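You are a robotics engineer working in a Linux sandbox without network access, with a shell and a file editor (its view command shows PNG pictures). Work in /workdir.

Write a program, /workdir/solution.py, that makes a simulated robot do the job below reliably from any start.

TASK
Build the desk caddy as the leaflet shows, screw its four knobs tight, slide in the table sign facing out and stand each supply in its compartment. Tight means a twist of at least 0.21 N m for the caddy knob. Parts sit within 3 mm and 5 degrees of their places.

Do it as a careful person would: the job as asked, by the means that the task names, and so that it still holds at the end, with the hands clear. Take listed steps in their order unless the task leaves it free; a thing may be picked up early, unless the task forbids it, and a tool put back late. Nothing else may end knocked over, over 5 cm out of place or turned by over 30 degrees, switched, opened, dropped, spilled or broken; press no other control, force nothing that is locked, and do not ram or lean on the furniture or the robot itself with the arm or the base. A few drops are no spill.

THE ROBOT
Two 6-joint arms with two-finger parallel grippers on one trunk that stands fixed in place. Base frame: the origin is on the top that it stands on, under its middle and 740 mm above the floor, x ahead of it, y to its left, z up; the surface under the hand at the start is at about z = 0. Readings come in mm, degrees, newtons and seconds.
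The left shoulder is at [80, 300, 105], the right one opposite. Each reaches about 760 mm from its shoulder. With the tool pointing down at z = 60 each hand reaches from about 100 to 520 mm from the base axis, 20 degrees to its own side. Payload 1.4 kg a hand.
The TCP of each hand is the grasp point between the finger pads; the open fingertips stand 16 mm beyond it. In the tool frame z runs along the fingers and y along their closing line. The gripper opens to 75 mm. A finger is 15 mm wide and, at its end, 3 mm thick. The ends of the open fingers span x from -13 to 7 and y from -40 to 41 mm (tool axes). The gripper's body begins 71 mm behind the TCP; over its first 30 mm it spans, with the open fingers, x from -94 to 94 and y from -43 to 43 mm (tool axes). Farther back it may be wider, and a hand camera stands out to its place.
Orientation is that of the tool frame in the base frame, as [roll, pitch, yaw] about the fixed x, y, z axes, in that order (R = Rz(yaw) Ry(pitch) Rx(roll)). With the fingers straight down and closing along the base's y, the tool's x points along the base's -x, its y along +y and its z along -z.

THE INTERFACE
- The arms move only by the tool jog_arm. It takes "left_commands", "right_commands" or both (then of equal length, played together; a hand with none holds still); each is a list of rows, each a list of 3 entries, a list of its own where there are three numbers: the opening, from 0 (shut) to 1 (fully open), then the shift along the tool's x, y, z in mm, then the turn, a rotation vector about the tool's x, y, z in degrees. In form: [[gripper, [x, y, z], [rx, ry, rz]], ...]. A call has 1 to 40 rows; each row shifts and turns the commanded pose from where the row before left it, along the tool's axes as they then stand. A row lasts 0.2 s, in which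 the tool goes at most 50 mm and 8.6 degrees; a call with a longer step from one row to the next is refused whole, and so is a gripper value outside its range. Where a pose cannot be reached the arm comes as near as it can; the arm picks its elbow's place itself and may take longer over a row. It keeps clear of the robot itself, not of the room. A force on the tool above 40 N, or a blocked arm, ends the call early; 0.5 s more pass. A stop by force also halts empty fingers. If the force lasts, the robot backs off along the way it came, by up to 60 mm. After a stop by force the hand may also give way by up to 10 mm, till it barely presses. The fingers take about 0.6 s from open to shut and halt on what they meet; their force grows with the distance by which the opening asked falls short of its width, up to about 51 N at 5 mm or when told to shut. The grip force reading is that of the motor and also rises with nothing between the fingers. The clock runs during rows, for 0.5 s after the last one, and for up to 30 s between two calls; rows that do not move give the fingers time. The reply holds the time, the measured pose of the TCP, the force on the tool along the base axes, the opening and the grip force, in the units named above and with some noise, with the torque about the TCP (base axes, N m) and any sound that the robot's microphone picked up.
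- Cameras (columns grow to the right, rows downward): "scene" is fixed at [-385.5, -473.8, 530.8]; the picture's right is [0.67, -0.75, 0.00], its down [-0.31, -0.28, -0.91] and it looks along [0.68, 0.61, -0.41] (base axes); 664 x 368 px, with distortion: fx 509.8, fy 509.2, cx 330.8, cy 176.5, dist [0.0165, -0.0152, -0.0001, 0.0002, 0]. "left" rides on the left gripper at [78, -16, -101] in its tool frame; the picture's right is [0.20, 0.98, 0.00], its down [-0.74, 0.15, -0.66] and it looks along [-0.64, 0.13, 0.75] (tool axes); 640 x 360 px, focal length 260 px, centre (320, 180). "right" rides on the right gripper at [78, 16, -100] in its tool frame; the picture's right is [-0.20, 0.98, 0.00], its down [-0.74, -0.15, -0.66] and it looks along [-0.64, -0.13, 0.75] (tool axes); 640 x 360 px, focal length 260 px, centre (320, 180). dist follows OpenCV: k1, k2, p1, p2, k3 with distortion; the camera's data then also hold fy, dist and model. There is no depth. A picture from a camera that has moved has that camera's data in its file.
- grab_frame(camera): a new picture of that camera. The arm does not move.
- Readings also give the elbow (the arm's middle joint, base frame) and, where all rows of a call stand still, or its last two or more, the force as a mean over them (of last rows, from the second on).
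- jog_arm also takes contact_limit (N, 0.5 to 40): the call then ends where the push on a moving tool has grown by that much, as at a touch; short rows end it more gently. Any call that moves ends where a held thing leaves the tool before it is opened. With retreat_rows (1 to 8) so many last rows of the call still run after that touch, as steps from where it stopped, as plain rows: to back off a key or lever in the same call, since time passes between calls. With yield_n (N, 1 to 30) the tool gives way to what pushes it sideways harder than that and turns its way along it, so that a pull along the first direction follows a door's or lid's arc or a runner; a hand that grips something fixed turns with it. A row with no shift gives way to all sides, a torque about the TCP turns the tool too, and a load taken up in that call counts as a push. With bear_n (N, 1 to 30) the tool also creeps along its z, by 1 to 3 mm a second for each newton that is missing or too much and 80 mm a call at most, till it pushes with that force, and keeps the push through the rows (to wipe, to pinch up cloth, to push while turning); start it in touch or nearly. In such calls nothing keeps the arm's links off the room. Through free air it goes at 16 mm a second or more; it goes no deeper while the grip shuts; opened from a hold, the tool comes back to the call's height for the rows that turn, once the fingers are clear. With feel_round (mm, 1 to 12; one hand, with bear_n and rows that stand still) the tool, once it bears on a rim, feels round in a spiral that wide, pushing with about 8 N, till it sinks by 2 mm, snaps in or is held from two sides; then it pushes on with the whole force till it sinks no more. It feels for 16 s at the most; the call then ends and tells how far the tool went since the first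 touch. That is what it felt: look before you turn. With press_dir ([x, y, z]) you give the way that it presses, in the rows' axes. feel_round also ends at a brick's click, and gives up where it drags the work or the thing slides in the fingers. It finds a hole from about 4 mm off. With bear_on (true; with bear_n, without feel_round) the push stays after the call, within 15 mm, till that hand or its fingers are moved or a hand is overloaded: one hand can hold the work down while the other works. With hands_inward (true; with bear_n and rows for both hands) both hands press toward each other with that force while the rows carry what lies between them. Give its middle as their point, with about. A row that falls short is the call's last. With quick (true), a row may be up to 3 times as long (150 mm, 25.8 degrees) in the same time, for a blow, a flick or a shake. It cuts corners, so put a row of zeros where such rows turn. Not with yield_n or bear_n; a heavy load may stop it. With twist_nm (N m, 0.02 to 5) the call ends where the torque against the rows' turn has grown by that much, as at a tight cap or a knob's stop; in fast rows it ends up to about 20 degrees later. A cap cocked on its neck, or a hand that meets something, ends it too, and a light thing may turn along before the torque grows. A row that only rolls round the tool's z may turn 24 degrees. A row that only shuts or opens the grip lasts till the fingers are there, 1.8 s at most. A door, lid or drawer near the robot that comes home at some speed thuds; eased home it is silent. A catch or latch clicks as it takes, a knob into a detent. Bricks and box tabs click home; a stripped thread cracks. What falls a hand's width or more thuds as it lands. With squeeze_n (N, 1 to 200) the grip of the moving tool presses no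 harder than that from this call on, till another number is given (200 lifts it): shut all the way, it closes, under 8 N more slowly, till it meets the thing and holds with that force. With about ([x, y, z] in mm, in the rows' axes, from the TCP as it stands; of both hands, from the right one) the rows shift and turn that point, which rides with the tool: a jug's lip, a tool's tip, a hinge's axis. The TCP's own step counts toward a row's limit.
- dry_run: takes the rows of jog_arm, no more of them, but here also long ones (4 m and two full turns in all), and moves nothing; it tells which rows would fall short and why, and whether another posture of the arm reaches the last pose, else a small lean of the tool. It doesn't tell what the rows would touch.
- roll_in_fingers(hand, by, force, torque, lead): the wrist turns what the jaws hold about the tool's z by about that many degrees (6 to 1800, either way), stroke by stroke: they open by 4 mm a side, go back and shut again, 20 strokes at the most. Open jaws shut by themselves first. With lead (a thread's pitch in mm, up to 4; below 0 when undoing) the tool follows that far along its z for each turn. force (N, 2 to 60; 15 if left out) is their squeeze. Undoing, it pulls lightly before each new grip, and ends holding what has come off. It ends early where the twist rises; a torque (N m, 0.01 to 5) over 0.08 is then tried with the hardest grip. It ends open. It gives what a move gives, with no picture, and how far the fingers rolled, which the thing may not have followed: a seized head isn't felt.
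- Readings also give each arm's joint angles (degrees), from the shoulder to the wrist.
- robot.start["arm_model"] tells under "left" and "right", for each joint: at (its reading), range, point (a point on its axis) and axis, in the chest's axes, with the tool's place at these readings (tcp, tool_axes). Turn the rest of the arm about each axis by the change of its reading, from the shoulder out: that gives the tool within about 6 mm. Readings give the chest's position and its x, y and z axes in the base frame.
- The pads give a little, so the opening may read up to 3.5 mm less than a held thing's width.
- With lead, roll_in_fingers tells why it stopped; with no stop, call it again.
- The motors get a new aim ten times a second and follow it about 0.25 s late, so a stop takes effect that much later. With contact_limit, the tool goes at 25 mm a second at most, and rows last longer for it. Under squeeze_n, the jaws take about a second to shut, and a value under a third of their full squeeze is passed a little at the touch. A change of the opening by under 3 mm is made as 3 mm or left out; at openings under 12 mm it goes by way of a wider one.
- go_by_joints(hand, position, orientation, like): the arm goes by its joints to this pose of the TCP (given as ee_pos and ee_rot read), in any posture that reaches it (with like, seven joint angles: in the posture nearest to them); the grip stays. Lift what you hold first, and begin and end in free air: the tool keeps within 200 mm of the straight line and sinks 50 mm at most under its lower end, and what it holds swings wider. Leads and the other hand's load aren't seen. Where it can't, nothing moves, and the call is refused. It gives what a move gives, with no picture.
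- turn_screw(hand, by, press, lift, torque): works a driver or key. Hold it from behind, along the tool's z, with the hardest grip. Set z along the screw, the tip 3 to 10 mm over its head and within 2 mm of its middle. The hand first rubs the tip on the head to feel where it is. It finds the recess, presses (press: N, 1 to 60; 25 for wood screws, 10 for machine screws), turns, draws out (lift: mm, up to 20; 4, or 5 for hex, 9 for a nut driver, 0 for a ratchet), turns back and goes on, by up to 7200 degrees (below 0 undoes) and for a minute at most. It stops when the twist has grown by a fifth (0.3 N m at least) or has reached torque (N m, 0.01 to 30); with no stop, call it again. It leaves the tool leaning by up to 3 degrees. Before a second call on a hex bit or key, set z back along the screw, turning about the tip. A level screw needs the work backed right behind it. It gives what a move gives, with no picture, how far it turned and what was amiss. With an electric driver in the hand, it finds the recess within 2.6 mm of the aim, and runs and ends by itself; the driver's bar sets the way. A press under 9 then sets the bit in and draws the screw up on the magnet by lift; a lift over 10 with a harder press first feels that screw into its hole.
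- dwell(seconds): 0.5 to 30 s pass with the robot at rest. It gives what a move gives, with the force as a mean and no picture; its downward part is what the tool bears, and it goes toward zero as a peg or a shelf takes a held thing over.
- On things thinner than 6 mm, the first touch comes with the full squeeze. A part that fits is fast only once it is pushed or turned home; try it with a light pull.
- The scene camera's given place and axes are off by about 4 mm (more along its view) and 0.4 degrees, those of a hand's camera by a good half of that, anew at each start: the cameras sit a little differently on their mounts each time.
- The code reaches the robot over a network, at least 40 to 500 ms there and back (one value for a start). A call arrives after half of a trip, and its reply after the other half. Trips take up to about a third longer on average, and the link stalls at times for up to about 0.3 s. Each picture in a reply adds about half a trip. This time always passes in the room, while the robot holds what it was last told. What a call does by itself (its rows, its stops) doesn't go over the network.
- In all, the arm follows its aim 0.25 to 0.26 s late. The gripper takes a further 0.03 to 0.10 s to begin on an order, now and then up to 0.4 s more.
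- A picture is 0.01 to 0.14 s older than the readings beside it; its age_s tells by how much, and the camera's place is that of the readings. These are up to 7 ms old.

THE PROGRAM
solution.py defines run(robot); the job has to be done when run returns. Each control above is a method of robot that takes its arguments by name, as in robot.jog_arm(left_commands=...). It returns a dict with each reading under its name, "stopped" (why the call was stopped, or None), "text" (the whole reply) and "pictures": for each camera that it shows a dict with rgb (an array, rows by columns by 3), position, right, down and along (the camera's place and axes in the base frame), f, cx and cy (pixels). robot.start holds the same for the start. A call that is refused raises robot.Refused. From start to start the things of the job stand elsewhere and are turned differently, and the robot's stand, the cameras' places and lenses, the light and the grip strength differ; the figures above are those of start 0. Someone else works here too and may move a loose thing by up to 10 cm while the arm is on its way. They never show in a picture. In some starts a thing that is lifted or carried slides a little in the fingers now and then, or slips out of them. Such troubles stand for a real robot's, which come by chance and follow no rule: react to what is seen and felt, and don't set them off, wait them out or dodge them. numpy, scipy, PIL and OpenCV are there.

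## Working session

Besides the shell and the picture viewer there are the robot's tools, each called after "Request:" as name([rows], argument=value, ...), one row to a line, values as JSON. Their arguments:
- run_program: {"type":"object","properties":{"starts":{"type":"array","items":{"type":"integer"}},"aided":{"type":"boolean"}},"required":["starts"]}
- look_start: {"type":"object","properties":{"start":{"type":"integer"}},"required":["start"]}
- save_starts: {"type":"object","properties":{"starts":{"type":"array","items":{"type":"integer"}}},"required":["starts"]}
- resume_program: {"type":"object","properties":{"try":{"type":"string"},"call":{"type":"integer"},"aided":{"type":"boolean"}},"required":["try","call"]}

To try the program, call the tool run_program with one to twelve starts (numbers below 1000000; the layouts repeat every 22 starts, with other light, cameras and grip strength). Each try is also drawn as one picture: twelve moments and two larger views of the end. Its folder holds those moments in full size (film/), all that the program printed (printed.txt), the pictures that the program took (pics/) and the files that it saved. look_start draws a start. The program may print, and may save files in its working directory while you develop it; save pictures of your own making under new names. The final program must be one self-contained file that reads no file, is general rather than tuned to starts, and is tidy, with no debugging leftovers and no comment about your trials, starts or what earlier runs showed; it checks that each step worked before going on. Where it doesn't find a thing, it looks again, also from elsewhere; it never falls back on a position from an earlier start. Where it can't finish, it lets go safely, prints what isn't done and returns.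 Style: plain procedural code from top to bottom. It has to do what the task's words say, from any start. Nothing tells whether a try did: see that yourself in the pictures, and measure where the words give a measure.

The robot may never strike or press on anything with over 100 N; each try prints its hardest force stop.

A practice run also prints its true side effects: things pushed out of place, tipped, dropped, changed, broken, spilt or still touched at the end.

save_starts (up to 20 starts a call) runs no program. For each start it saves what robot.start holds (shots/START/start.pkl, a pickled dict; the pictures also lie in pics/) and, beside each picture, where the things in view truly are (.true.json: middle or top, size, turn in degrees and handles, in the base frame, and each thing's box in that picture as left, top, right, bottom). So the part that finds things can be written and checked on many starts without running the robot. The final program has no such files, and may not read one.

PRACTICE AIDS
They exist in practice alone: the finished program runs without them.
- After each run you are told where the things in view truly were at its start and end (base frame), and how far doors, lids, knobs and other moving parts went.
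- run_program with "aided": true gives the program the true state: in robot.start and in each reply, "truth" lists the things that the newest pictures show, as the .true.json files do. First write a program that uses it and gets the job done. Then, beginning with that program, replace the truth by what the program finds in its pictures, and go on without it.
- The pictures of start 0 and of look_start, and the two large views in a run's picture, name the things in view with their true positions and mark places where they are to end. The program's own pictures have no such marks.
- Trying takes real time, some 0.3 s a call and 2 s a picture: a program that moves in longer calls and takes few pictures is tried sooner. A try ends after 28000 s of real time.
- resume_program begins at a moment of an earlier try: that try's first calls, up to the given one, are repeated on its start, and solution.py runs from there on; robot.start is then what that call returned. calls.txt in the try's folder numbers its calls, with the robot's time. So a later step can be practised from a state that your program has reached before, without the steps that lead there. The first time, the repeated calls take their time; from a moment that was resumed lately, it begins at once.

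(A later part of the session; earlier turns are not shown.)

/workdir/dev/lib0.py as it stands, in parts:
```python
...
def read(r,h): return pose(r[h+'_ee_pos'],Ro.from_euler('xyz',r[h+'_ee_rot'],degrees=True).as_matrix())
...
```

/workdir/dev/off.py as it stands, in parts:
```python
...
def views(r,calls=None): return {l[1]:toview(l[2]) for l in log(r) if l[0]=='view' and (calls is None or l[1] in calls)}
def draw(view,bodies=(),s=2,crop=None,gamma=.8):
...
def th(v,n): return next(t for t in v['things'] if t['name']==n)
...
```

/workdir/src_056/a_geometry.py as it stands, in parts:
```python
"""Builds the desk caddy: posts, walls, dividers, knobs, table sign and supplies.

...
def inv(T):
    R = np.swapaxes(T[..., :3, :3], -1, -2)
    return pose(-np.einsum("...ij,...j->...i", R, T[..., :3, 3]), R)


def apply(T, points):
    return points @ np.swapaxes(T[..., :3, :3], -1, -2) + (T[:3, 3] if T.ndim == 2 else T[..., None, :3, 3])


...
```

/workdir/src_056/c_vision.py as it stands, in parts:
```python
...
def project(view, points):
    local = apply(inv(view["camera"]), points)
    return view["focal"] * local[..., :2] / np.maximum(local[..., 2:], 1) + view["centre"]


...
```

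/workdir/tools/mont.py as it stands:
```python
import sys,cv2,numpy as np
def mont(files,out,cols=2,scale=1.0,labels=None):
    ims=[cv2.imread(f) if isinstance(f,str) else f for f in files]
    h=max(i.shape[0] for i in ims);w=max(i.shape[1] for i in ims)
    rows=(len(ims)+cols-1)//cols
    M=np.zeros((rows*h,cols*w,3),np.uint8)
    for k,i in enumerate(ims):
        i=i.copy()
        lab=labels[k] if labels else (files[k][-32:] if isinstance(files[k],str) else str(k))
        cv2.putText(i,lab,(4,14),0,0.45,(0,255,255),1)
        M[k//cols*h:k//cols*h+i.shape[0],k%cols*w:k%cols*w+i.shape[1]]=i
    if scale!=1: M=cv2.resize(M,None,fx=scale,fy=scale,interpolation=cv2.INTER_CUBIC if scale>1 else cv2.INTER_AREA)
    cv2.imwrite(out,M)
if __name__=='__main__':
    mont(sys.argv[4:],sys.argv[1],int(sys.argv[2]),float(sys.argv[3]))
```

```bash
cd /workdir && cat src/e_looking.py
```

```text
# ---------------------------------------------------------------- looking with the hand cameras

VIEW_SLOPES = np.array([1.23, 0.69], np.float32)
ON_TABLE = [30, 30, 2.5, 0.7, 0.7, 20]
IN_FINGERS = [1.5, 1, 0.7, 0.5, 1.0, 0.5]
SLIDES = np.array([pose([x, 0, z], spin(Y, turn)) for x in range(-8, 9, 2) for z in range(-8, 17, 2) for turn in range(-6, 7, 3)])


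def look(job, hand):
    picture, width = job["robot"].grab_frame(camera=hand)["pictures"][hand], job["reading"][hand + "_gripper_width"]
    view = dict(rgb=picture["rgb"], like=colour_maps(picture["rgb"], job["tint"][hand]), focal=picture["f"],
                centre=np.array([picture["cx"], picture["cy"]]) - 0.5, hand=hand, joints=motor_joints(job, hand),
                fingers=finger_model(width), free=open_view(job, hand, width))
    place_camera(job, view)
    if job["held"][hand]:
        job["held"][hand]["pose"] = view["tool"] @ job["held"][hand]["grip"]
    return view


def place_camera(job, view):
    view["tool"] = true_pose(job, view["hand"], view["joints"])
    view["camera"] = view["tool"] @ job["mount"][view["hand"]]


def scene(job, view, thing):
    """The thing, followed by all that may hide it in this view or lie behind it."""
    around = standing_things(job) + [t for t in [job["held"][view["hand"]]] if t]
    near = [t for t in around if t is not thing and np.linalg.norm((t["pose"] - thing["pose"])[:2, 3]) < 170]
    return [thing, dict(model=view["fingers"], pose=view["tool"])] + near


def measure_tint(job, views):
    """Learns how the table looks to a camera: it fills most of the ground near the robot."""
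    places = table_places(20).reshape(-1, 3)
    places = places[(places[:, X] < NEAREST_LEAFLET) & (np.abs(places[:, Y]) < NEAREST_WALL)]
    found = np.hstack([log_colours(v["rgb"])[:, *nearest_pixels(v, places[sight_of(v["camera"], v["free"], places) > 0.1])]
                       for v in views])
    tint = job["tint"][views[0]["hand"]] = np.median(found[:, found[2] > np.median(found[2]) - 0.4], 1)
    for view in views:
        view["like"] = colour_maps(view["rgb"], tint)


def measure_mount(job, views):
    """Finds where the camera really sits on its hand from the outline of the open fingers."""
    hand, found = views[0]["hand"], []
    for view in views:
        place_camera(job, view)
        fingers = dict(model=view["fingers"], pose=view["tool"])
        share = fit(view, [fingers], [2.5, 2.5, 2.5, 0.25, 0.25, 0.25], stages=[(match_by_colour, 16)] + ROUGH_TO_FINE)
        found.append((share, inv(fingers["pose"]) @ view["camera"]))
    job["mount"][hand] = max(found, key=lambda f: f[0])[1]


def open_view(job, hand, width):
    """A coarse picture of where the hand does not block its camera's view."""
    grid = np.stack(np.meshgrid(np.linspace(-1, 1, 80) * VIEW_SLOPES[0], np.linspace(-1, 1, 45) * VIEW_SLOPES[1], [1.0]), -1)
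    mount, held = job["mount"][hand], job["held"][hand]
    bodies = [dict(model=finger_model(width), pose=np.eye(4))] + ([dict(held, pose=held["grip"])] if held else [])
    free = cast(bodies, mount[:3, 3], grid.reshape(-1, 3) @ mount[:3, :3].T)[1] < 0
    return cv2.erode(free.reshape(45, 80).astype(np.uint8), np.ones((3, 3)), borderValue=0)


def sight_of(cameras, free, points):
    """How well a camera at each of these poses sees each point: 0 if hidden, 1 if near and from above."""
    local = apply(inv(cameras), points).astype(np.float32)
    slopes = local[..., :2] / np.maximum(local[..., 2:], 1) / VIEW_SLOPES
    columns, rows = np.moveaxis(((np.clip(slopes, -1, 1) + 1) * [39.5, 22]).round().astype(int), -1, 0)
    distance = np.linalg.norm(local, axis=-1)
    return free[rows, columns] * np.minimum(1, (300 / distance) ** 2) * ramp(cameras[..., 2, 3:] / distance, 0.15, 0.6)


def viewpoints(job, hand, points, count=1500):
    """Free postures that see some of these points, and how well each sees each of them."""
    q = job["random"].uniform([-140, -65, 15, 10, 50, -110], [140, 75, 150, 82, 130, 110], (30000, 6))
    tools = true_pose(job, hand, q)
    useful = (tools[:, 2, 2] < -0.55) & (tools[:, 2, 3] > job["floor"] + 25) & (tools[:, 2, 3] < 340)
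    q, cameras = q[useful], tools[useful] @ job["mount"][hand]
    width = job["reading"][hand + "_gripper_width"]
    free = open_view(job, hand, width)
    promise = sight_of(cameras, free, points[::1 + len(points) // 40]).mean(1)
    chosen = np.argsort(-promise * job["random"].uniform(0.2, 1, len(q)))[:count]
    gaps, heights = clearance(job, hand, q[chosen], width, job["held"][hand])
    chosen = chosen[(promise[chosen] > 0) & (gaps > 30) & (heights > job["floor"] + 10)]
    return q[chosen], sight_of(cameras[chosen], free, points)


def effort(job, hand, postures):
    return np.abs(postures - job["aim"][hand]).sum(-1)


def look_over(job, hand, points, count, earlier=()):
    """Takes pictures that together show these points best, beyond what the earlier ones show."""
    postures, sight = viewpoints(job, hand, points, 4000)
    known = sum((sight_of(v["camera"], v["free"], points) for v in earlier), np.zeros(len(points)))
    wanted, views = np.ones(len(postures)), []
    for _ in range(4 * count * (len(postures) > 0)):
        gain = wanted * (np.log(known + sight + 0.1) - np.log(known + 0.1)).sum(1)
        best = np.argmax(gain / (600 + effort(job, hand, postures)))
        wanted *= ramp(np.abs(postures - postures[best]).sum(1), 0, 90)
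        if travel_if_free(job, hand, postures[best]):
            views.append(look(job, hand))
            known = known + sight[best]
        if len(views) == count:
            break
    return views


# ---------------------------------------------------------------- calibration

USUAL_ERRORS = np.array([0.7, 1, 1, 3, 3, 3, 15, 15, 15, 0.5, 0.5, 1.3, 1.3])
SIGHTING_NOISE = np.array([0.6, 0.6, 0.6, 0.2, 0.2, 0.2])


def solve_errors(job, sightings):
    """The errors of both arms, whose stands tilt alike, and the base's place, that explain all sightings of the base.

    In the posture that they start in, the fingertips are within some millimetres of their readings.
    """
    base, start = job["caddy"], {hand: read_pose(job["robot"].start, hand) for hand in SIDE}

    def with_errors(x):
        return dict(error=dict(left=arm_error(np.r_[x[:11], x[22:24]]), right=arm_error(x[11:24])))

    def misfit(x):
        errors = with_errors(x)
        found = np.array([true_pose(errors, hand, q) @ seen for hand, q, seen, _ in sightings])
        noise = np.array([s[3] for s in sightings])[:, None] * SIGHTING_NOISE
        drift = np.array([(true_pose(errors, hand, joints_for(hand, T)) - T)[:3, 3] for hand, T in start.items()])
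        return np.r_[(offset(upright(x[24], x[25], 0, x[26]), found) / noise).ravel(), drift.ravel() / 3,
                     x[:24] / np.r_[USUAL_ERRORS[:11], USUAL_ERRORS]]

    x = np.r_[np.zeros(24), base["pose"][:2, 3], yaw_of(base["pose"])]
    for loss in ("soft_l1", "cauchy"):
        x = least_squares(misfit, x, loss=loss, f_scale=2.5).x
    job.update(with_errors(x))
    base["pose"] = upright(x[24], x[25], 0, x[26])
    note("errors", x[:24], np.square(misfit(x)).sum())


def most_telling(job, hand, postures, done):
    """The posture whose picture adds most to what is known about the arm's errors."""
    def slopes(q):
        def base_seen(x):
            return inv(true_pose(dict(error={hand: arm_error(x)}), hand, q)) @ job["caddy"]["pose"]
        return np.stack([offset(base_seen(0 * e), base_seen(e)) for e in np.diag(USUAL_ERRORS)], -1) / np.c_[1.5 * SIGHTING_NOISE]

    known = np.eye(len(USUAL_ERRORS)) + sum(s.T @ s for s in map(slopes, done))
    new = slopes(postures)
    gain = np.linalg.slogdet(known + np.swapaxes(new, 1, 2) @ new)[1]
    return postures[np.argmax(gain - 0.004 * effort(job, hand, postures))]


def sight_base(job, view, sightings, span):
    """Fits the base freely to this view and, if it is there, learns from it."""
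    seen = dict(job["caddy"])
    bodies = [seen, dict(model=view["fingers"], pose=view["tool"])]
    for reach, step, turns, blur in ((span, 6, range(-12, 13, 4), 5), (9, 3, (-3, 0, 3), 3)):
        poses = shifted(seen["pose"], reach, step, turns)
        seen["pose"] = poses[outline_scores(view, bodies, poses, blur).argmax()]
    share = fit(view, bodies, [30, 30, 20, 5, 5, 10], stages=[(match_by_colour, 14)] * 2 + ROUGH_TO_FINE)
    note("sight base", view["hand"], share, colour_share(view, bodies), offset(job["caddy"]["pose"], seen["pose"]))
    if share < 0.5 or colour_share(view, bodies) < 0.5:
        return False
    away = np.linalg.norm((view["camera"] - seen["pose"])[:3, 3])
    sightings.append((view["hand"], view["joints"], inv(view["tool"]) @ seen["pose"], max(1, (away / 280) ** 2)))
    solve_errors(job, sightings)
    return True


def calibrate(job, hand, sightings, views):
    """Looks at the base from several postures to learn how the real hand differs from its readings."""
    done, outline = [], np.array([(x, y, 10) for x in (-75, 0, 75) for y in (-75, 0, 75)])
    for attempt in range(14):
        if attempt in (0, 2):
            postures, sight = viewpoints(job, hand, apply(job["caddy"]["pose"], outline), 3000)
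            whole = sight.min(1)
            postures = postures[whole > max(0.12, 0.5 * whole.max(initial=0))][:250]
        if len(done) == 8 or len(postures) == 0:
            break
        q = most_telling(job, hand, postures, done)
        postures = postures[(postures != q).any(1)]
        if travel_if_free(job, hand, q):
            views.append(look(job, hand))
            if sight_base(job, views[-1], sightings, 72 if len(done) < 3 else 24):
                done.append(views[-1]["joints"])
    return len(done) >= 4


# ---------------------------------------------------------------- finding one thing again

def groove_signs(view, bodies):
    """For each quarter turn of a post, evidence that its grooves are on those sides, from its top and its faces."""
    eye, solid = view["camera"][:3, 3], dict(model=SOLID_POST, pose=bodies[0]["pose"])
    signs = np.zeros(4)
    for k, side in enumerate(solid["pose"] @ pose(R=spin(Z, 90.0 * np.arange(4)))):
        spots = [(8.5, 66)] * 2
        if apply(inv(side), eye)[X] - 12 > 0.6 * abs(apply(inv(side), eye)[Y]):
            spots += [(12, z) for z in (25, 35, 45, 55)]
        points = apply(side, np.array([(x, y, z) for x, z in spots for y in (0, -7.5, 7.5)]))
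        pixels = project(view, points)
        seen = (inside(view, pixels) & (cast([solid] + bodies[1:], eye, points - eye)[0] > 0.99)).reshape(-1, 3).all(1)
        colours = np.log(sample(view["rgb"], pixels[None])[0] + 6).reshape(-1, 3, 3)
        contrast = np.linalg.norm(colours[:, :1] - colours[:, 1:], axis=2).min(1)
        signs[k] = (np.minimum(contrast, 0.5) - 0.17)[seen].sum()
    return signs + np.roll(signs, -1)


def face_signs(view, fits, around):
    """Evidence for each of two ways round of a plate: how well each fits, and the patches where they would look different."""
    matches = np.array([seen["match"] for seen in fits])
    best = fits[matches.argmax()]
    ways = [dict(best, pose=best["pose"] @ upright(0, 0, 0, 180 * (seen is not best))) for seen in fits]
    outline = np.vstack([project(view, apply(way["pose"], way["model"]["points"])) for way in ways])
    (u0, v0), (u1, v1) = np.clip([outline.min(0), outline.max(0)], 0, np.array(view["rgb"].shape[1::-1]) - 1).astype(int)
    rows, columns = np.mgrid[v0:v1 + 1, u0:u1 + 1]
    directions, expected = rays(view, np.stack([columns, rows], -1).reshape(-1, 2)), []
    for way in ways:
        _, who, colour = cast([way] + around, view["camera"][:3, 3], directions)
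        expected.append(np.where(who == 0, colour, OTHER).reshape(rows.shape))
    differ = ndimage.binary_opening(expected[0] != expected[1], np.ones((2, 2)))
    return 15 * matches + [(view["like"][mine, rows, columns] - 0.5)[differ & (mine != OTHER)].sum(dtype=float) / 30 for mine in expected]


def is_lying(thing):
    return thing["rest"][Z, Z] < 0.9


def has_heading(thing):
    return not is_round(thing) or is_lying(thing)


def shows_heading(view, thing):
    """Whether the view tells how the thing is turned; from a post's sides alone, that is mixed up with its distance."""
    eye = apply(inv(thing["pose"]), view["camera"][:3, 3]) - thing["model"]["bounds"][1] * [0, 0, 1]
    return eye[Z] > 0.4 * np.hypot(eye[X], eye[Y]) if thing["model"] is POST and not is_lying(thing) else has_heading(thing)


def likely_starts(view, bodies, span):
    """Poses within span from which to fit the first body, the most promising first."""
    thing = bodies[0]
    start, turns = thing["pose"], range(-45, 45, 9) if thing["model"] is POST else range(-20, 21, 4)
    for reach, step, angles, blur in [(span, 8, range(-42, 43, 6), 6)] * (span > 40) + [(min(span, 28), 4, turns, 4)] * (span > 10):
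        poses = shifted(start, reach, step, angles if shows_heading(view, thing) else [0])
        poses = poses[np.argsort(-outline_scores(view, [dict(thing, pose=start)] + bodies[1:], poses, blur))]
        start = poses[0]
    yield start
    if span > 10:
        yield thing["pose"]
        for _ in range(min(4, len(poses) // 30)):
            poses = poses[np.abs(offset(poses[0], poses)).max(1) > 7]
            yield poses[0]


def fit_on_table(view, thing, around, span, tries, turn=0):
    """A copy of the thing, turned about its own upright, at the pose within span that fits the view best."""
    flip, fits = upright(0, 0, 0, turn), []
    thing = dict(thing, pose=thing["pose"] @ flip, rest=thing["rest"] @ flip)
    leeway = own_axes(thing["rest"], ON_TABLE) * [1, 1, 1, 1, 1, 1e-3 if is_round(thing) else 1 if shows_heading(view, thing) else 0.03]
    for start in likely_starts(view, [thing] + around, span):
        seen, poses = dict(thing, pose=start), shifted(start, 4, 1.5, (-3, 0, 3) if shows_heading(view, thing) else [0])
        seen["pose"] = poses[outline_scores(view, [seen] + around, poses, 2).argmax()]
        expected = raised(levelled(seen["pose"], seen["rest"]), np.clip((seen["pose"] - seen["rest"])[Z, 3], -5, 5))
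        seen["share"] = fit(view, [seen] + around, leeway, expected, ROUGH_TO_FINE[1:])
        seen["match"] = seen["share"] * colour_match(view, [seen] + around, seen["share"])
        fits.append(seen)
        if seen["share"] > 0.75 and seen["match"] > 0.4 or len(fits) == tries:
            break
    return max(fits, key=lambda seen: seen["share"] + seen["match"])


def locate(job, view, thing, span=6, tries=1):
    """Fits a standing thing to this view within span of where it was; tells how well it matches, 0 if it is not there."""
    around = scene(job, view, thing)[1:] + [rack_of(thing)] * thing["rack"]
    seen, count = fit_on_table(view, thing, around, span, tries), len(thing["signs"])
    if count > 1:
        if count == 2:
            signs = face_signs(view, [seen, fit_on_table(view, thing, around, span, tries, 180)], around)
        else:
            signs = groove_signs(view, [seen] + around)
        signs = np.maximum(signs - signs.max(), -3) * min(1.0, 200 / np.linalg.norm((view["camera"] - seen["pose"])[:3, 3])) ** 2
        note("signs", signs, thing["signs"])
        signs += thing["signs"] * is_near(thing["pose"], seen["pose"], 25)
        if signs.argmax():
            seen = fit_on_table(view, seen, around, 12, tries, 360 / count * signs.argmax())
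        seen["signs"] = np.roll(signs, -signs.argmax())
    note("locate", thing["name"], seen["share"], seen["match"] / max(seen["share"], 0.01), offset(thing["pose"], seen["pose"]))
    if seen["share"] < 0.4 or seen["match"] < 0.3 * seen["share"]:
        return 0
    thing.update(seen)
    return seen["match"]


def own_axes(T, leeway):
    """A leeway along and about the outer axes, put into those of the pose T."""
    return (np.reshape(leeway, (2, 3)) @ np.abs(T[:3, :3])).ravel()


def fit_in_hand(view, thing, around, start, expected, rough):
    """How well the held thing matches this view when it is fitted from this start, and its pose in the tool frame."""
    bodies, leeway = [dict(thing, pose=start)] + around, own_axes(thing["grip"], IN_FINGERS)
    fit(view, bodies, leeway * own_axes(thing["grip"], [1, 0.3, 1, 0.2, 1, 0.2]), expected, rough)
    share = fit(view, bodies, leeway, expected, ROUGH_TO_FINE[3:])
    colours = colour_match(view, bodies, share)
    return share * colours * (share > 0.4 and colours > 0.3), inv(view["tool"]) @ bodies[0]["pose"]


def locate_in_hand(job, view, thing):
    """Fits the held thing to this view, also as if it had slid or pivoted; tells whether it is in the fingers.

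    Between flat pads it can only shift in their plane and turn about their closing line.
    The grip is the median of the last fits that agree.
    """
    around, flat = scene(job, view, thing)[1:], thing["flat grip"]
    fits = [fit_in_hand(view, thing, around, thing["pose"], view["tool"] @ flat, ROUGH_TO_FINE[2:3])]
    for pivoted in view["tool"] @ pose(R=spin(Y, np.array([0, -13, 13, -26, 26.0]))):
        slides = pivoted @ SLIDES @ flat
        slid = slides[outline_scores(view, [dict(thing, pose=pivoted @ flat)] + around, slides, 2).argmax()]
        fits.append(fit_in_hand(view, thing, around, slid, slid, ROUGH_TO_FINE[1:3]))
    matches = np.array([match for match, _ in fits])
    match, grip = fits[np.argmax(matches * (matches > [0, 0, 0.42, 0.42, 0.42, 0.42]) / [1, 1.2, 1.4, 1.4, 1.42, 1.42])]
    note("in hand", thing["name"], fits[0][0], match, offset(thing["grip"], grip), offset(thing["flat grip"], grip))
    if not match:
        return False
    if not is_near(thing["grip"], grip, 2):
        thing["flat grip"], thing["fits"] = flat_grip(inv(thing["flat grip"]), inv(grip)), []
    thing["fits"] = thing["fits"][-4:] + [offset(thing["flat grip"], grip)]
    thing["grip"] = nudge(thing["flat grip"], np.median(thing["fits"], 0))
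    thing["pose"] = view["tool"] @ thing["grip"]
    return True


def flat_grip(grasp, found):
    """A thing's pose in the tool frame, by the grasp nearest to the found one that has the pads flat as in the given one."""
    return inv(nudge(grasp, offset(grasp, found) * [1, 0, 1, 0, 1, 0]))
```

```bash
cd /workdir && cat src/b_models.py && cat dev/y18.py && cat dev/off.py
```

```text
# ---------------------------------------------------------------- shapes of the things

TABLE, WOOD, BROWN, RED, YELLOW, GREEN, BLUE, TEAL, WHITE, ORANGE, PURPLE, BLACK, OTHER = range(13)


def make_model(boxes=(), cylinders=(), hulls=(), lines=(), step=2.5):
    """A shape with points along its edges.

    Boxes are (x0, x1, y0, y1, z0, z1, colour), upright cylinders (x, y, radius, z0, z1, colour),
    hulls are corner lists of black convex pieces, and lines are further edges (from, to).
    """
    boxes, cylinders = np.array(boxes, float).reshape(-1, 7), np.array(cylinders, float).reshape(-1, 6)
    low, high = np.minimum(boxes[:, 0:6:2], boxes[:, 1:6:2]), np.maximum(boxes[:, 0:6:2], boxes[:, 1:6:2])
    points, directions, unit = [np.zeros((0, 3))], [np.zeros((0, 3))], np.eye(3)
    for lo, hi in zip(low, high):
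        for i in np.flatnonzero(hi - lo >= 2):
            j, k = (i + 1) % 3, (i + 2) % 3
            around = 0.01 * np.array([a * unit[j] + b * unit[k] for a in (-1, 1) for b in (-1, 1)])
            for u, v in ((lo[j], lo[k]), (lo[j], hi[k]), (hi[j], lo[k]), (hi[j], hi[k])):
                p = spaced(lo[i], hi[i], step)[:, None] * unit[i] + u * unit[j] + v * unit[k]
                near = (p[:, None] + around)[:, :, None]
                filled = ((near > low) & (near < high)).all(3).any(2).sum(1)
                p = p[(filled == 1) | ((filled == 3) & ((hi - lo).min() > 0.5))]
                points.append(p)
                directions.append(np.tile(unit[i], (len(p), 1)))
    for x, y, radius, z0, z1, _ in cylinders:
        rim = spin(Z, spaced(0, 360, min(30, np.degrees(step / radius))))
        for z in (z0, z1) if z1 - z0 > 0.5 else (z1,):
            points.append([x, y, z] + radius * rim[..., X])
            directions.append(rim[..., Y])
    for a, b in np.array(lines, float):
        length = np.linalg.norm(b - a)
        points.append(a + spaced(0, 1, step / length)[:, None] * (b - a))
        directions.append(np.tile((b - a) / length, (len(points[-1]), 1)))
    points = np.vstack(points)
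    return dict(boxes=boxes, low=low, high=high, cylinders=cylinders, step=step,
                hulls=[ConvexHull(corners).equations for corners in hulls],
                colours=np.r_[boxes[:, 6], cylinders[:, 5], [BLACK] * len(hulls)].astype(int),
                points=points, directions=np.vstack(directions), bounds=(points.min(0), points.max(0)))


def spaced(start, end, step):
    count = max(4, int((end - start) / step))
    return start + (np.arange(count) + 0.5) / count * (end - start)


def mirrored(boxes):
    return boxes + [(-b[1], -b[0]) + b[2:] for b in boxes]


def joined(parts):
    """One model from (model, pose) pairs that are turned by quarter turns only."""
    boxes, cylinders = [], []
    for model, T in parts:
        for lo, hi, colour in zip(apply(T, model["low"]), apply(T, model["high"]), model["colours"]):
            boxes.append([*np.c_[lo, hi].ravel().round(3), colour])
        for x, y, radius, z0, z1, colour in model["cylinders"]:
            cylinders.append([*apply(T, np.array([x, y, 0]))[:2], radius, z0 + T[2, 3], z1 + T[2, 3], colour])
    return make_model(boxes, cylinders, step=3.0)


def finger_model(width):
    """Both fingers at this opening and the gripper's body, in the tool frame."""
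    tip, knee, shoulder = (7.06, 2.08, 13.37), (7.96, 6.43, -14.79), (9.02, 21.45, -53.51)
    end, far_knee, far_top = (2.97, 0, 17.01), (-9.22, 0, 10.79), (-44.91, 0, -40.53)
    lower = [tip, knee, end, far_knee, (7.06, 0, 13.4), (7.96, 0, -14.8), (-27, 0, -14.8), (-27, 3, -14.8)]
    upper = [knee, shoulder, far_top, (7.96, 0, -14.8), (-27, 0, -14.8), (14, 0, -68), (14, 26, -66), (-50, 0, -68)]
    hulls, lines = [], []
    for s in (1, -1):
        flip, shift = np.array([1, s, 1]), np.array([0, s * width / 2, 0])
        hulls += [np.array(corners) * flip + shift for corners in (lower, upper)]
        lines += list(np.array([(tip, knee), (knee, shoulder), (far_knee, far_top)]) * flip + shift)
    hulls.append([(x, y, z) for x in (-60, 12) for y in (-36, 36) for z in (-110, -70)])
    return make_model(hulls=hulls, lines=lines)


STUD, FLOOR, POCKET_FLOOR, RIM, STUD_TOP = 54.0, 10.0, 6.6, 72.0, 80.0
CORNERS = [(-STUD, -STUD), (STUD, -STUD), (STUD, STUD), (-STUD, STUD)]
BASE = make_model(
    [(-70, 70, -70, 70, 0, POCKET_FLOOR, WOOD)]
    + [b + (POCKET_FLOOR, FLOOR, WOOD) for b in ((-70, 70, -41.5, 41.5), (-41.5, 41.5, -70, 70), (-70, 70, 66.5, 70),
                                                 (-70, 70, -70, -66.5), (66.5, 70, -70, 70), (-70, -66.5, -70, 70))]
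    + [(-36, 36, -68.2, -58, FLOOR, FLOOR + 0.1, RED), (58, 68.2, -36, 36, FLOOR, FLOOR + 0.1, YELLOW),
       (-36, 36, 58, 68.2, FLOOR, FLOOR + 0.1, GREEN), (-68.2, -58, -36, 36, FLOOR, FLOOR + 0.1, BLUE)],
    [(x, y, radius, z0, z1, OTHER) for x, y in CORNERS for radius, z0, z1 in ((2.7, POCKET_FLOOR, 72), (2.9, 72, 79.6))],
    step=3.0)
POST = make_model([(-12, 6, -12, 6, 0, 66, BROWN), (-12, 12, -12, -3, 0, 66, BROWN), (-12, -3, -12, 12, 0, 66, BROWN),
                   (3, 12, 3, 12, 0, 66, BROWN)], [(0, 0, 3.4, 66, 66.1, OTHER)], step=2.0)
SOLID_POST = make_model([(-12, 12, -12, 12, 0, 66, BROWN)])
WALL = {colour: make_model([(-47.5, 47.5, -2.5, 2.5, 0, 62, colour)] + mirrored([(2.5, 6.3, 2.5, 6.3, 0, 62, colour)]))
        for colour in (YELLOW, GREEN, BLUE)}
WALL[RED] = make_model([(-47.5, 47.5, -2.5, 2.5, 0, 62, RED), (-28.1, 28.1, -8.4, -2.5, 24, 28, RED)] + mirrored(
    [(2.5, 6.3, 2.5, 6.3, 0, 62, RED), (24.5, 28.1, -8.4, -2.5, 28, 62, RED), (20.6, 24.5, -8.4, -6.4, 28, 62, RED)]))
LOWER = make_model([(-51, 51, -2, 2, 0, 30, WHITE)] + mirrored([(2.5, 51, -2, 2, 30, 60, WHITE)]))
UPPER = make_model([(-51, 51, -2, 2, 30, 60, TEAL)] + mirrored([(2.5, 51, -2, 2, 0, 30, TEAL)]))
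SIGN = make_model([(-24, 24, -1.4, 1.5, 0, 50, WOOD), (-23, 23, -1.5, -1.4, 1, 37, WHITE), (-23, 23, -1.5, -1.4, 37, 49, BLACK)], step=2.0)
KNOB = make_model(cylinders=[(0, 0, 13.8, 0, 11, BLACK), (0, 0, 11.5, 11, 14.3, BLACK)], step=2.0)
CRAYONS = make_model(cylinders=[(0, 0, 20.2, 0, 84, ORANGE), (0, 0, 20.5, 84, 102, ORANGE)])
STICK = make_model(cylinders=[(0, 0, 14.6, 0, 12.5, WHITE), (0, 0, 15, 12.5, 110, PURPLE)])
PENCILS = make_model(cylinders=[(0, 0, 17.2, 0, 94, BLACK), (0, 0, 17.5, 94, 112, BLACK)])
BOTTLE = make_model(cylinders=[(0, 0, 19, 0, 15.7, WHITE), (0, 0, 19, 15.7, 67.5, TEAL), (0, 0, 19, 67.5, 90.4, WHITE),
                               (0, 0, 9, 90.4, 100.6, WHITE), (0, 0, 10.5, 100.6, 110.4, TEAL), (0, 0, 3, 110.4, 130, TEAL)])


exec(open('/workdir/dev/off.py').read())
# y18.py RUN:call ... : plain views
ims=[]
for a in sys.argv[1:]:
    r,c=a.split(':');V=views(r,[int(c)])
    for v in V.values(): im=draw(v,s=1.25);cv2.putText(im,a,(5,20),0,.6,(255,255,255),2);ims.append(im)
while len(ims)%2: ims.append(0*ims[0])
cv2.imwrite('/workdir/v/v1.png',np.vstack([np.hstack(ims[i:i+2]) for i in range(0,len(ims),2)]))
import glob,sys,pickle
sys.path.insert(0,'/workdir/tools')
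from mont import mont
for f in sorted(glob.glob('/workdir/src/*.py')): exec(compile(open(f).read(),f,'exec'))
np.set_printoptions(precision=2,suppress=True,linewidth=190)
def note(*a): print(*[round(float(x),2) if isinstance(x,(float,np.floating)) else x for x in a])
def checkpoint(*a): pass
def rundir(r): return sorted(glob.glob(f'/workdir/runs/{r}*'))[0]
def log(r): return pickle.load(open(rundir(r)+'/log.pkl','rb'))
def ck(r,c): return pickle.load(open(rundir(r)+f'/ck_{c}.pkl','rb'))
def toview(d):
    rgb=cv2.imdecode(d['png'],1);v=dict(rgb=rgb,like=colour_maps(rgb,d.get('tint',USUAL_TINT)),focal=d['f'],centre=d['c'],camera=d['camera'],hand=d['hand'],joints=d['joints'],tool=d['tool'],fingers=finger_model(d['width']),things=d['things'],width=d['width'])
    v['free']=d['free'] if 'free' in d else open_view(dict(mount={d['hand']:inv(d['tool'])@d['camera']},held={d['hand']:None}),d['hand'],d['width']);return v
def views(r,calls=None): return {l[1]:toview(l[2]) for l in log(r) if l[0]=='view' and (calls is None or l[1] in calls)}
def draw(view,bodies=(),s=2,crop=None,gamma=.8):
    im=cv2.resize(np.clip(255*(view['rgb']/255)**gamma,0,255).astype(np.uint8)[...,::-1],None,fx=s,fy=s,interpolation=cv2.INTER_CUBIC)
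    for n,b in enumerate(bodies):
        E=visible_edges(view,[b]+[c for c in bodies if c is not b]) if len(b['model']['points']) else None
        for p,N in zip((project(view,apply(b['pose'],E['points']))+.5)*s-.5,E['normals']):
            t=np.array([N[1],-N[0]])*s*.4;cv2.line(im,tuple(np.round((p-t)*8).astype(int)),tuple(np.round((p+t)*8).astype(int)),(255,0,255),1,cv2.LINE_AA,3)
    im=im[::-1,::-1].copy()
    if crop: x,y,a,b=crop;im=im[max(0,int((y-b)*s)):int((y+b)*s),max(0,int((x-a)*s)):int((x+a)*s)].copy()
    return im
def classes(view):
    pal=np.array([[120,160,120],[120,190,230],[30,70,140],[0,0,255],[0,255,255],[0,255,0],[255,0,0],[200,200,0],[255,255,255],[0,140,255],[255,0,160],[60,60,60],[0,0,0]],float)
    M=view['like'].astype(float);return (pal[M.argmax(0)]*M.max(0)[...,None]).astype(np.uint8)[::-1,::-1].copy()
class Fake:
    def __init__(s,n): s.start=pickle.load(open(f'/workdir/shots/{n}/start.pkl','rb'))
def pfit(builder,p0,cases,rounds=4,prior=2.0,leeway=(3,3,3,2,2,2)):
    """cases: [view,pose,other bodies]; fits the builder's parameters and every pose"""
    from scipy.spatial import cKDTree
    p=np.array(p0,float);n=len(p)
    for it in range(rounds):
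        M=builder(*p);P=[builder(*(p+.1*e)) for e in np.eye(n)];H=np.eye(n)/prior**2;g=(np.array(p0)-p)/prior**2;res=[]
        for c in cases:
            v=c[0];b=dict(model=M,pose=c[1]);B=[b]+c[2];fit(v,B,leeway,stages=ROUGH_TO_FINE[(0 if it==0 else 3):]);c[1]=b['pose']
            E=visible_edges(v,B);px=project(v,apply(b['pose'],E['points']));sh,cl=match_by_contrast(v,px,E,2.5 if it<rounds-2 else 1.5)
            w=cl/(1+(sh/.7)**2);J=[]
            def allpts(m):
                eye=apply(inv(b['pose']),v['camera'][:3,3]);pts=[m['points']];ds=[m['directions']]
                for x,y,r,z0,z1,_ in m['cylinders']:
                    dx,dy=eye[:2]-(x,y)
                    if np.hypot(dx,dy)>1.2*r and z1-z0>=2:
                        hs=spaced(z0,z1,m['step'])[:,None]*[0,0,1]
                        for a in np.arctan2(dy,dx)+np.arccos(r/np.hypot(dx,dy))*np.array([1,-1]): pts.append([x+r*np.cos(a),y+r*np.sin(a),0]+hs);ds.append(np.tile([0,0,1.],(len(hs),1)))
                return np.vstack(pts),np.vstack(ds)
            A,D=allpts(M);d0=D[cKDTree(A).query(E['points'])[1]]
            for m in P:
                A2,D2=allpts(m);k=cKDTree(np.c_[A2,10*D2]).query(np.c_[E['points'],10*d0])[1];dl=A2[k]-E['points'];dl-=(dl*(d0+D2[k])/2).sum(1)[:,None]*(d0+D2[k])/2;dl[np.linalg.norm(dl,axis=1)>.3]=0
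                J.append(((project(v,apply(b['pose'],E['points']+dl))-px)*E['normals']).sum(1)/.1)
            for e in np.eye(6): J.append(((project(v,apply(nudge(b['pose'],.01*e),E['points']))-px)*E['normals']).sum(1)/.01)
            J=np.array(J).T;A_=J.T@(J*w[:,None])*4;A_[n:,n:]+=np.diag(1/np.square(leeway));b_=J.T@(w*sh)*4
            K=A_[:n,n:]@np.linalg.inv(A_[n:,n:]);H+=A_[:n,:n]-K@A_[n:,:n];g+=b_[:n]-K@b_[n:];res.append(np.sqrt((w*sh**2).sum()/w.sum()))
        p=p+np.linalg.solve(H,g);print(p,'sd',np.sqrt(np.diag(np.linalg.inv(H))),'rms',np.mean(res).round(2))
    return p
def th(v,n): return next(t for t in v['things'] if t['name']==n)
def fing(v): return dict(model=v['fingers'],pose=v['tool'])
import json
def old_survey(r):
    job=pickle.load(open(sorted(glob.glob(rundir(r)+'/ck_*.pkl'))[0],'rb'));V=[]
    for c,v in views(r).items():
        if v['width']<5 and v['joints'][3]<100 and v['hand'] in (job['hands'] if len(job['hands'])==2 else ['left']): v['call']=c;place_camera(job,v);V.append(v)
    job['tint']={}
    for h in {v['hand'] for v in V}: measure_tint(job,[v for v in V if v['hand']==h])
    return job,V
def true_things(n):
    out={}
    for f in glob.glob(f'/workdir/shots/{n}/**/*.true.json',recursive=True):
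        d=json.load(open(f))
        for t in (d if isinstance(d,list) else d['things']): out[t['name'],tuple(np.round(t['centre']))]=t
    return list(out.values())
def ortho(V,step=2.5):
    P=table_places(step);F=P.reshape(-1,3);acc=np.zeros(P.shape);W=np.zeros(P.shape[:2])
    for v in V:
        w=(sight_of(v['camera'],v['free'],F).reshape(P.shape[:2]))**3;acc+=w[...,None]*sample(v['rgb'],project(v,P));W+=w
    return (acc/(W[...,None]+1e-9))[::-1,::-1,::-1].astype(np.uint8).copy()
def run_truth(r):
    out={}
    for l in log(r):
        if l[0]=='call':
            for t in l[4].get('truth') or []: out[t['name'],tuple(np.round(t['centre']))]=t
    return list(out.values())
def report(job,tr):
    pairs=[]
    for t in job['things']:
        key=t['name'].split()[0].replace('caddy','base');c=[u for u in tr if key in u['name'] and (key!='glue' or t['name'] in u['name'])]
        if t['state']=='lost': print('  LOST',t['name'],[u['centre'] for u in c]);continue
        if not c: print('  ?',t['name'],t['pose'][:2,3]);continue
        pairs.append((t,min(c,key=lambda u:np.linalg.norm(t['pose'][:2,3]-u['centre'][:2]))))
    A=np.array([t['pose'][:3,3] for t,u in pairs]);B=np.array([u['centre'] for t,u in pairs])
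    x=least_squares(lambda x:(apply(upright(x[0],x[1],0,x[2]),A)-B)[:,:2].ravel(),[0,0,0.],loss='cauchy',f_scale=4).x;D=np.linalg.norm((apply(upright(x[0],x[1],0,x[2]),A)-B)[:,:2],axis=1);print('  frame',x,'median',np.median(D).round(1))
    for (t,u),d in zip(pairs,D):
        a=wrap(yaw_of(t['pose'])+x[2]-u['yaw'],360 if len(t['signs'])>1 else 180) if has_heading(t) else 0
        if d>10 or abs(a)>8: print('  OFF',t['name'],t['pose'][:2,3],u['centre'],round(d),round(a),t['signs'])
def relinked(job):
    for t in job['things'][1:]: t.update({a:b for a,b in [k for k in KINDS if k['name']==t['name']][0].items() if a!='signs'})
    return job
def last_ck(r,call):
    return relinked(ck(r,max(c for c in (int(f.split('_')[-1][:-4]) for f in glob.glob(rundir(r)+'/ck_*.pkl')) if c<=call)))
def gaps_by_term(job,hand,q,width):
    q=q[None];(c,r),(L,lr)=arm_balls(job,hand,q,width);out=[]
    for nm,C,R in (('hand',c,r),('link',L,lr)):
        for t in standing_things(job)+job['racks']:
            g=[gap_to_thing(t,C[:,i:i+1],R[i:i+1])[0] for i in range(len(R))];out.append((min(g),nm,int(np.argmin(g)),t.get('name','rack')))
        out+=[(gap_to_room(job,C,R)[0],nm,'room'),(gap_to_balls(C,R,MAST_BALLS[:,:3],MAST_BALLS[:,3])[0],nm,'mast')]
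        for k,(a,b) in enumerate(arm_balls(job,other(hand),PARKED,75)): out.append((gap_to_balls(C,R,a,b)[0],nm,'parked',k))
    out+=[(gap_to_balls(c,r,COLUMN_BALLS[:,:3],COLUMN_BALLS[:,3])[0],'column'),(gap_to_balls(c,r,L[:,:5],lr[:5])[0],'self')]
    return [(round(float(o[0]),1),)+o[1:] for o in sorted(out,key=lambda o:o[0])[:5]]
```

```bash
cd /workdir && cat > dev/z1.py <<'E'
exec(open('/workdir/dev/off.py').read())
# z1.py RUN call... : crops round the sign
r=sys.argv[1];ims=[]
for c,v in views(r,[int(a) for a in sys.argv[2:]]).items():
    t=th(v,'table sign');p=project(v,apply(t['pose'],np.array([[0,0,30.]])))[0]
    im=draw(v,s=3,crop=(639-p[0],359-p[1],50,50));o=np.zeros((300,300,3),np.uint8);o[:im.shape[0],:im.shape[1]]=im[:300,:300]
    e=apply(inv(t['pose']),v['camera'][:3,3]);cv2.putText(o,f"{c} {e.round().astype(int)}",(5,15),0,.5,(255,255,255),1);ims.append(o)
while len(ims)%4: ims.append(0*ims[0])
cv2.imwrite('/workdir/v/v1.png',np.vstack([np.hstack(ims[i:i+4]) for i in range(0,len(ims),4)]))
E
python3 dev/z1.py 056_start465 409 411 980 984 987 991 995 1008 1012 1018 1033 1052
```

```text
(no output)
```

View /workdir/v/v1.png

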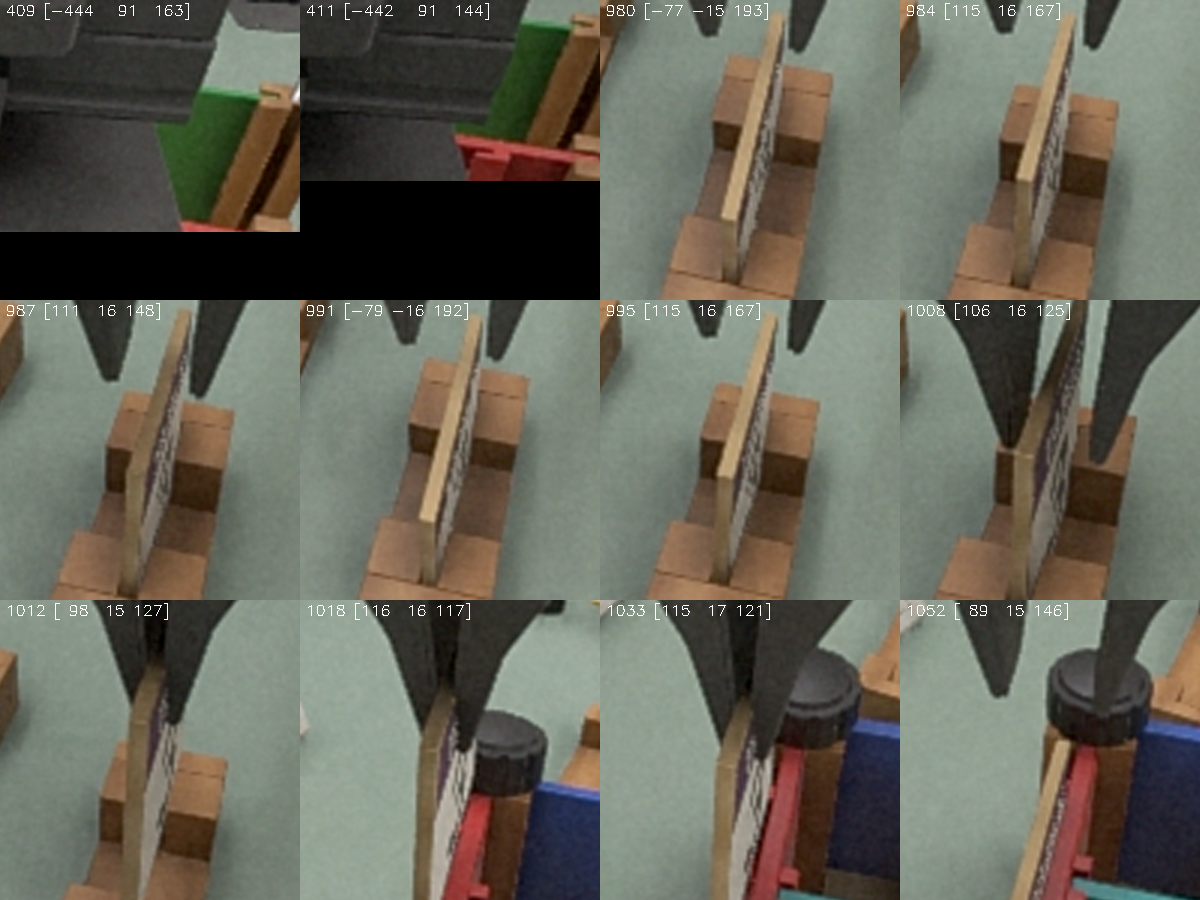

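```bash
cd /workdir && sed -n 1,110p src/c_vision.py
```

```text
# ---------------------------------------------------------------- pictures

USUAL_TINT = np.array([-0.13, -0.11, 5.05])


def log_colours(rgb):
    """Red and blue against green, and the brightness, on a logarithmic scale."""
    log = np.log(cv2.GaussianBlur(rgb.astype(np.float32), (0, 0), 0.8) + 6)
    return np.stack([log[..., 0] - log[..., 1], log[..., 2] - log[..., 1], log.max(2)])


def colour_maps(rgb, tint):
    """For each colour, how much each pixel looks like it; tint is how the table looks to this camera."""
    a, b, light = log_colours(rgb) - np.float32(tint - USUAL_TINT * [1, 1, 0])[:, None, None]
    table = (np.hypot(a - USUAL_TINT[0], b - USUAL_TINT[1]) < 0.05) & (light > -0.7)
    if table.mean() > 0.03:
        light = light - np.median(light[table])
    like = np.zeros((OTHER + 1,) + a.shape, np.float16)
    like[TABLE] = band(a, -0.3, -0.22, -0.08, -0.03) * band(b, -0.36, -0.26, -0.03, 0.05) * ramp(light, -1.1, -0.8)
    like[WOOD] = band(a, 0.0, 0.07, 0.22, 0.32) * band(b, -0.75, -0.55, -0.2, -0.12) * ramp(light, -1.0, -0.7)
    like[BROWN] = band(a, 0.1, 0.22, 0.5, 0.62) * band(b, -0.95, -0.8, -0.24, -0.15)
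    like[RED] = ramp(a, 0.45, 0.65) * ramp(b + 0.6 * a, -0.1, 0.15)
    like[YELLOW] = band(a, -0.1, 0.0, 0.32, 0.42) * ramp(b, -0.62, -0.85)
    like[GREEN] = ramp(a, -0.25, -0.42) * ramp(b, -0.25, -0.42)
    like[BLUE] = ramp(b, 0.15, 0.35) * ramp(a, 0.02, -0.1)
    like[TEAL] = ramp(a, -0.28, -0.42) * band(b, -0.28, -0.18, 0.1, 0.2)
    like[WHITE] = band(a, -0.08, -0.04, 0.05, 0.09) * band(b, -0.2, -0.14, 0.06, 0.12) * ramp(light, -0.6, -0.35)
    like[ORANGE] = np.maximum(ramp(a, 0.4, 0.52) * ramp(b + 0.6 * a, -0.15, -0.35),
                              ramp(a, 0.28, 0.36) * band(b, -0.8, -0.65, -0.25, -0.18) * ramp(light, 0.22, 0.32))
    like[PURPLE] = ramp(a, 0.08, 0.2) * ramp(b, 0.2, 0.35)
    like[BLACK] = band(b, -0.32, -0.22, 0.12, 0.2) * np.maximum(band(a, -0.14, -0.07, 0.1, 0.18) * ramp(light, -0.45, -0.75),
                                                                band(a, -0.28, -0.2, 0.16, 0.24) * ramp(light, -1.05, -1.3))
    return like


def project(view, points):
    local = apply(inv(view["camera"]), points)
    return view["focal"] * local[..., :2] / np.maximum(local[..., 2:], 1) + view["centre"]


def rays(view, pixels):
    flat = (pixels - view["centre"]) / view["focal"]
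    return np.concatenate([flat, np.ones(pixels.shape[:-1] + (1,))], -1) @ view["camera"][:3, :3].T


def inside(view, pixels):
    return ((pixels > 3) & (pixels < np.array(view["rgb"].shape[1::-1]) - 4)).all(-1)


def nearest_pixels(view, points):
    """Rows and columns at which these points appear."""
    return tuple(np.clip(project(view, points).round()[..., ::-1], 0, np.array(view["rgb"].shape[:2]) - 1).astype(int).T)


def sample(image, pixels):
    image, pixels = np.asarray(image, np.float32), pixels.astype(np.float32)
    return cv2.remap(image, pixels[..., 0], pixels[..., 1], cv2.INTER_LINEAR, borderMode=cv2.BORDER_REPLICATE)


# ---------------------------------------------------------------- fitting shapes to pictures

def cast(bodies, eye, directions):
    """The nearest hit along each ray: how far along, on which body, and its colour."""
    count = len(directions)
    far, who, colour = np.full(count, 1e9), np.full(count, -1), np.full(count, -1)
    for n, body in enumerate(bodies):
        model, start = body["model"], apply(inv(body["pose"]), eye)
        d = directions @ body["pose"][:3, :3]
        d = np.where(np.abs(d) < 1e-9, 1e-9, d)
        enter = np.full((count, len(model["low"])), -1e9)
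        leave = -enter
        for i in range(3):
            u, v = np.outer(1 / d[:, i], model["low"][:, i] - start[i]), np.outer(1 / d[:, i], model["high"][:, i] - start[i])
            enter, leave = np.maximum(enter, np.minimum(u, v)), np.minimum(leave, np.maximum(u, v))
        round_ones = model["cylinders"]
        to_axis, flat = round_ones[:, :2] - start[:2], (d[:, :2] ** 2).sum(1)[:, None]
        middle = d[:, :2] @ to_axis.T / flat
        half = np.sqrt(np.maximum(middle ** 2 - ((to_axis ** 2).sum(1) - (round_ones[:, 2] - 0.03) ** 2) / flat, 0))
        u, v = np.outer(1 / d[:, Z], round_ones[:, 3] - start[Z]), np.outer(1 / d[:, Z], round_ones[:, 4] - start[Z])
        enter = np.c_[enter, np.maximum(middle - half, np.minimum(u, v))]
        leave = np.c_[leave, np.minimum(middle + half, np.maximum(u, v))]
        for planes in model["hulls"]:
            rate = d @ planes[:, :3].T + 1e-12
            at = -(planes[:, :3] @ start + planes[:, 3]) / rate
            enter = np.c_[enter, np.where(rate < 0, at, -1e9).max(1)]
            leave = np.c_[leave, np.where(rate > 0, at, 1e9).min(1)]
        hits = np.where((enter < leave) & (enter > 0), enter, 1e9)
        first, nearest = hits.argmin(1), hits.min(1)
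        nearer = nearest < far
        far[nearer], who[nearer], colour[nearer] = nearest[nearer], n, model["colours"][first[nearer]]
    return far, who, colour


def visible_edges(view, bodies):
    """Edge points of the first body that can be seen, their normals in the picture and the colours beside them."""
    model, T, eye = bodies[0]["model"], bodies[0]["pose"], view["camera"][:3, 3]
    points, directions = [model["points"]], [model["directions"]]
    for x, y, radius, z0, z1, _ in model["cylinders"]:
        dx, dy = apply(inv(T), eye)[:2] - (x, y)
        if np.hypot(dx, dy) > 1.2 * radius and z1 - z0 >= 2:
            heights = spaced(z0, z1, model["step"])[:, None] * [0, 0, 1]
            for a in np.arctan2(dy, dx) + np.arccos(radius / np.hypot(dx, dy)) * np.array([1, -1]):
                points.append([x + radius * np.cos(a), y + radius * np.sin(a), 0] + heights)
                directions.append(np.tile([0, 0, 1.0], (len(heights), 1)))
    points, directions = np.vstack(points), np.vstack(directions)
    world = apply(T, points)
    seen = inside(view, project(view, world)) & ((world - eye) @ view["camera"][:3, Z] > 20)
    seen[seen] = cast(bodies, eye, world[seen] - eye)[0] > 0.997
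    points, pixels = points[seen], project(view, world[seen])
    along = project(view, apply(T, points + 0.1 * directions[seen])) - pixels
```

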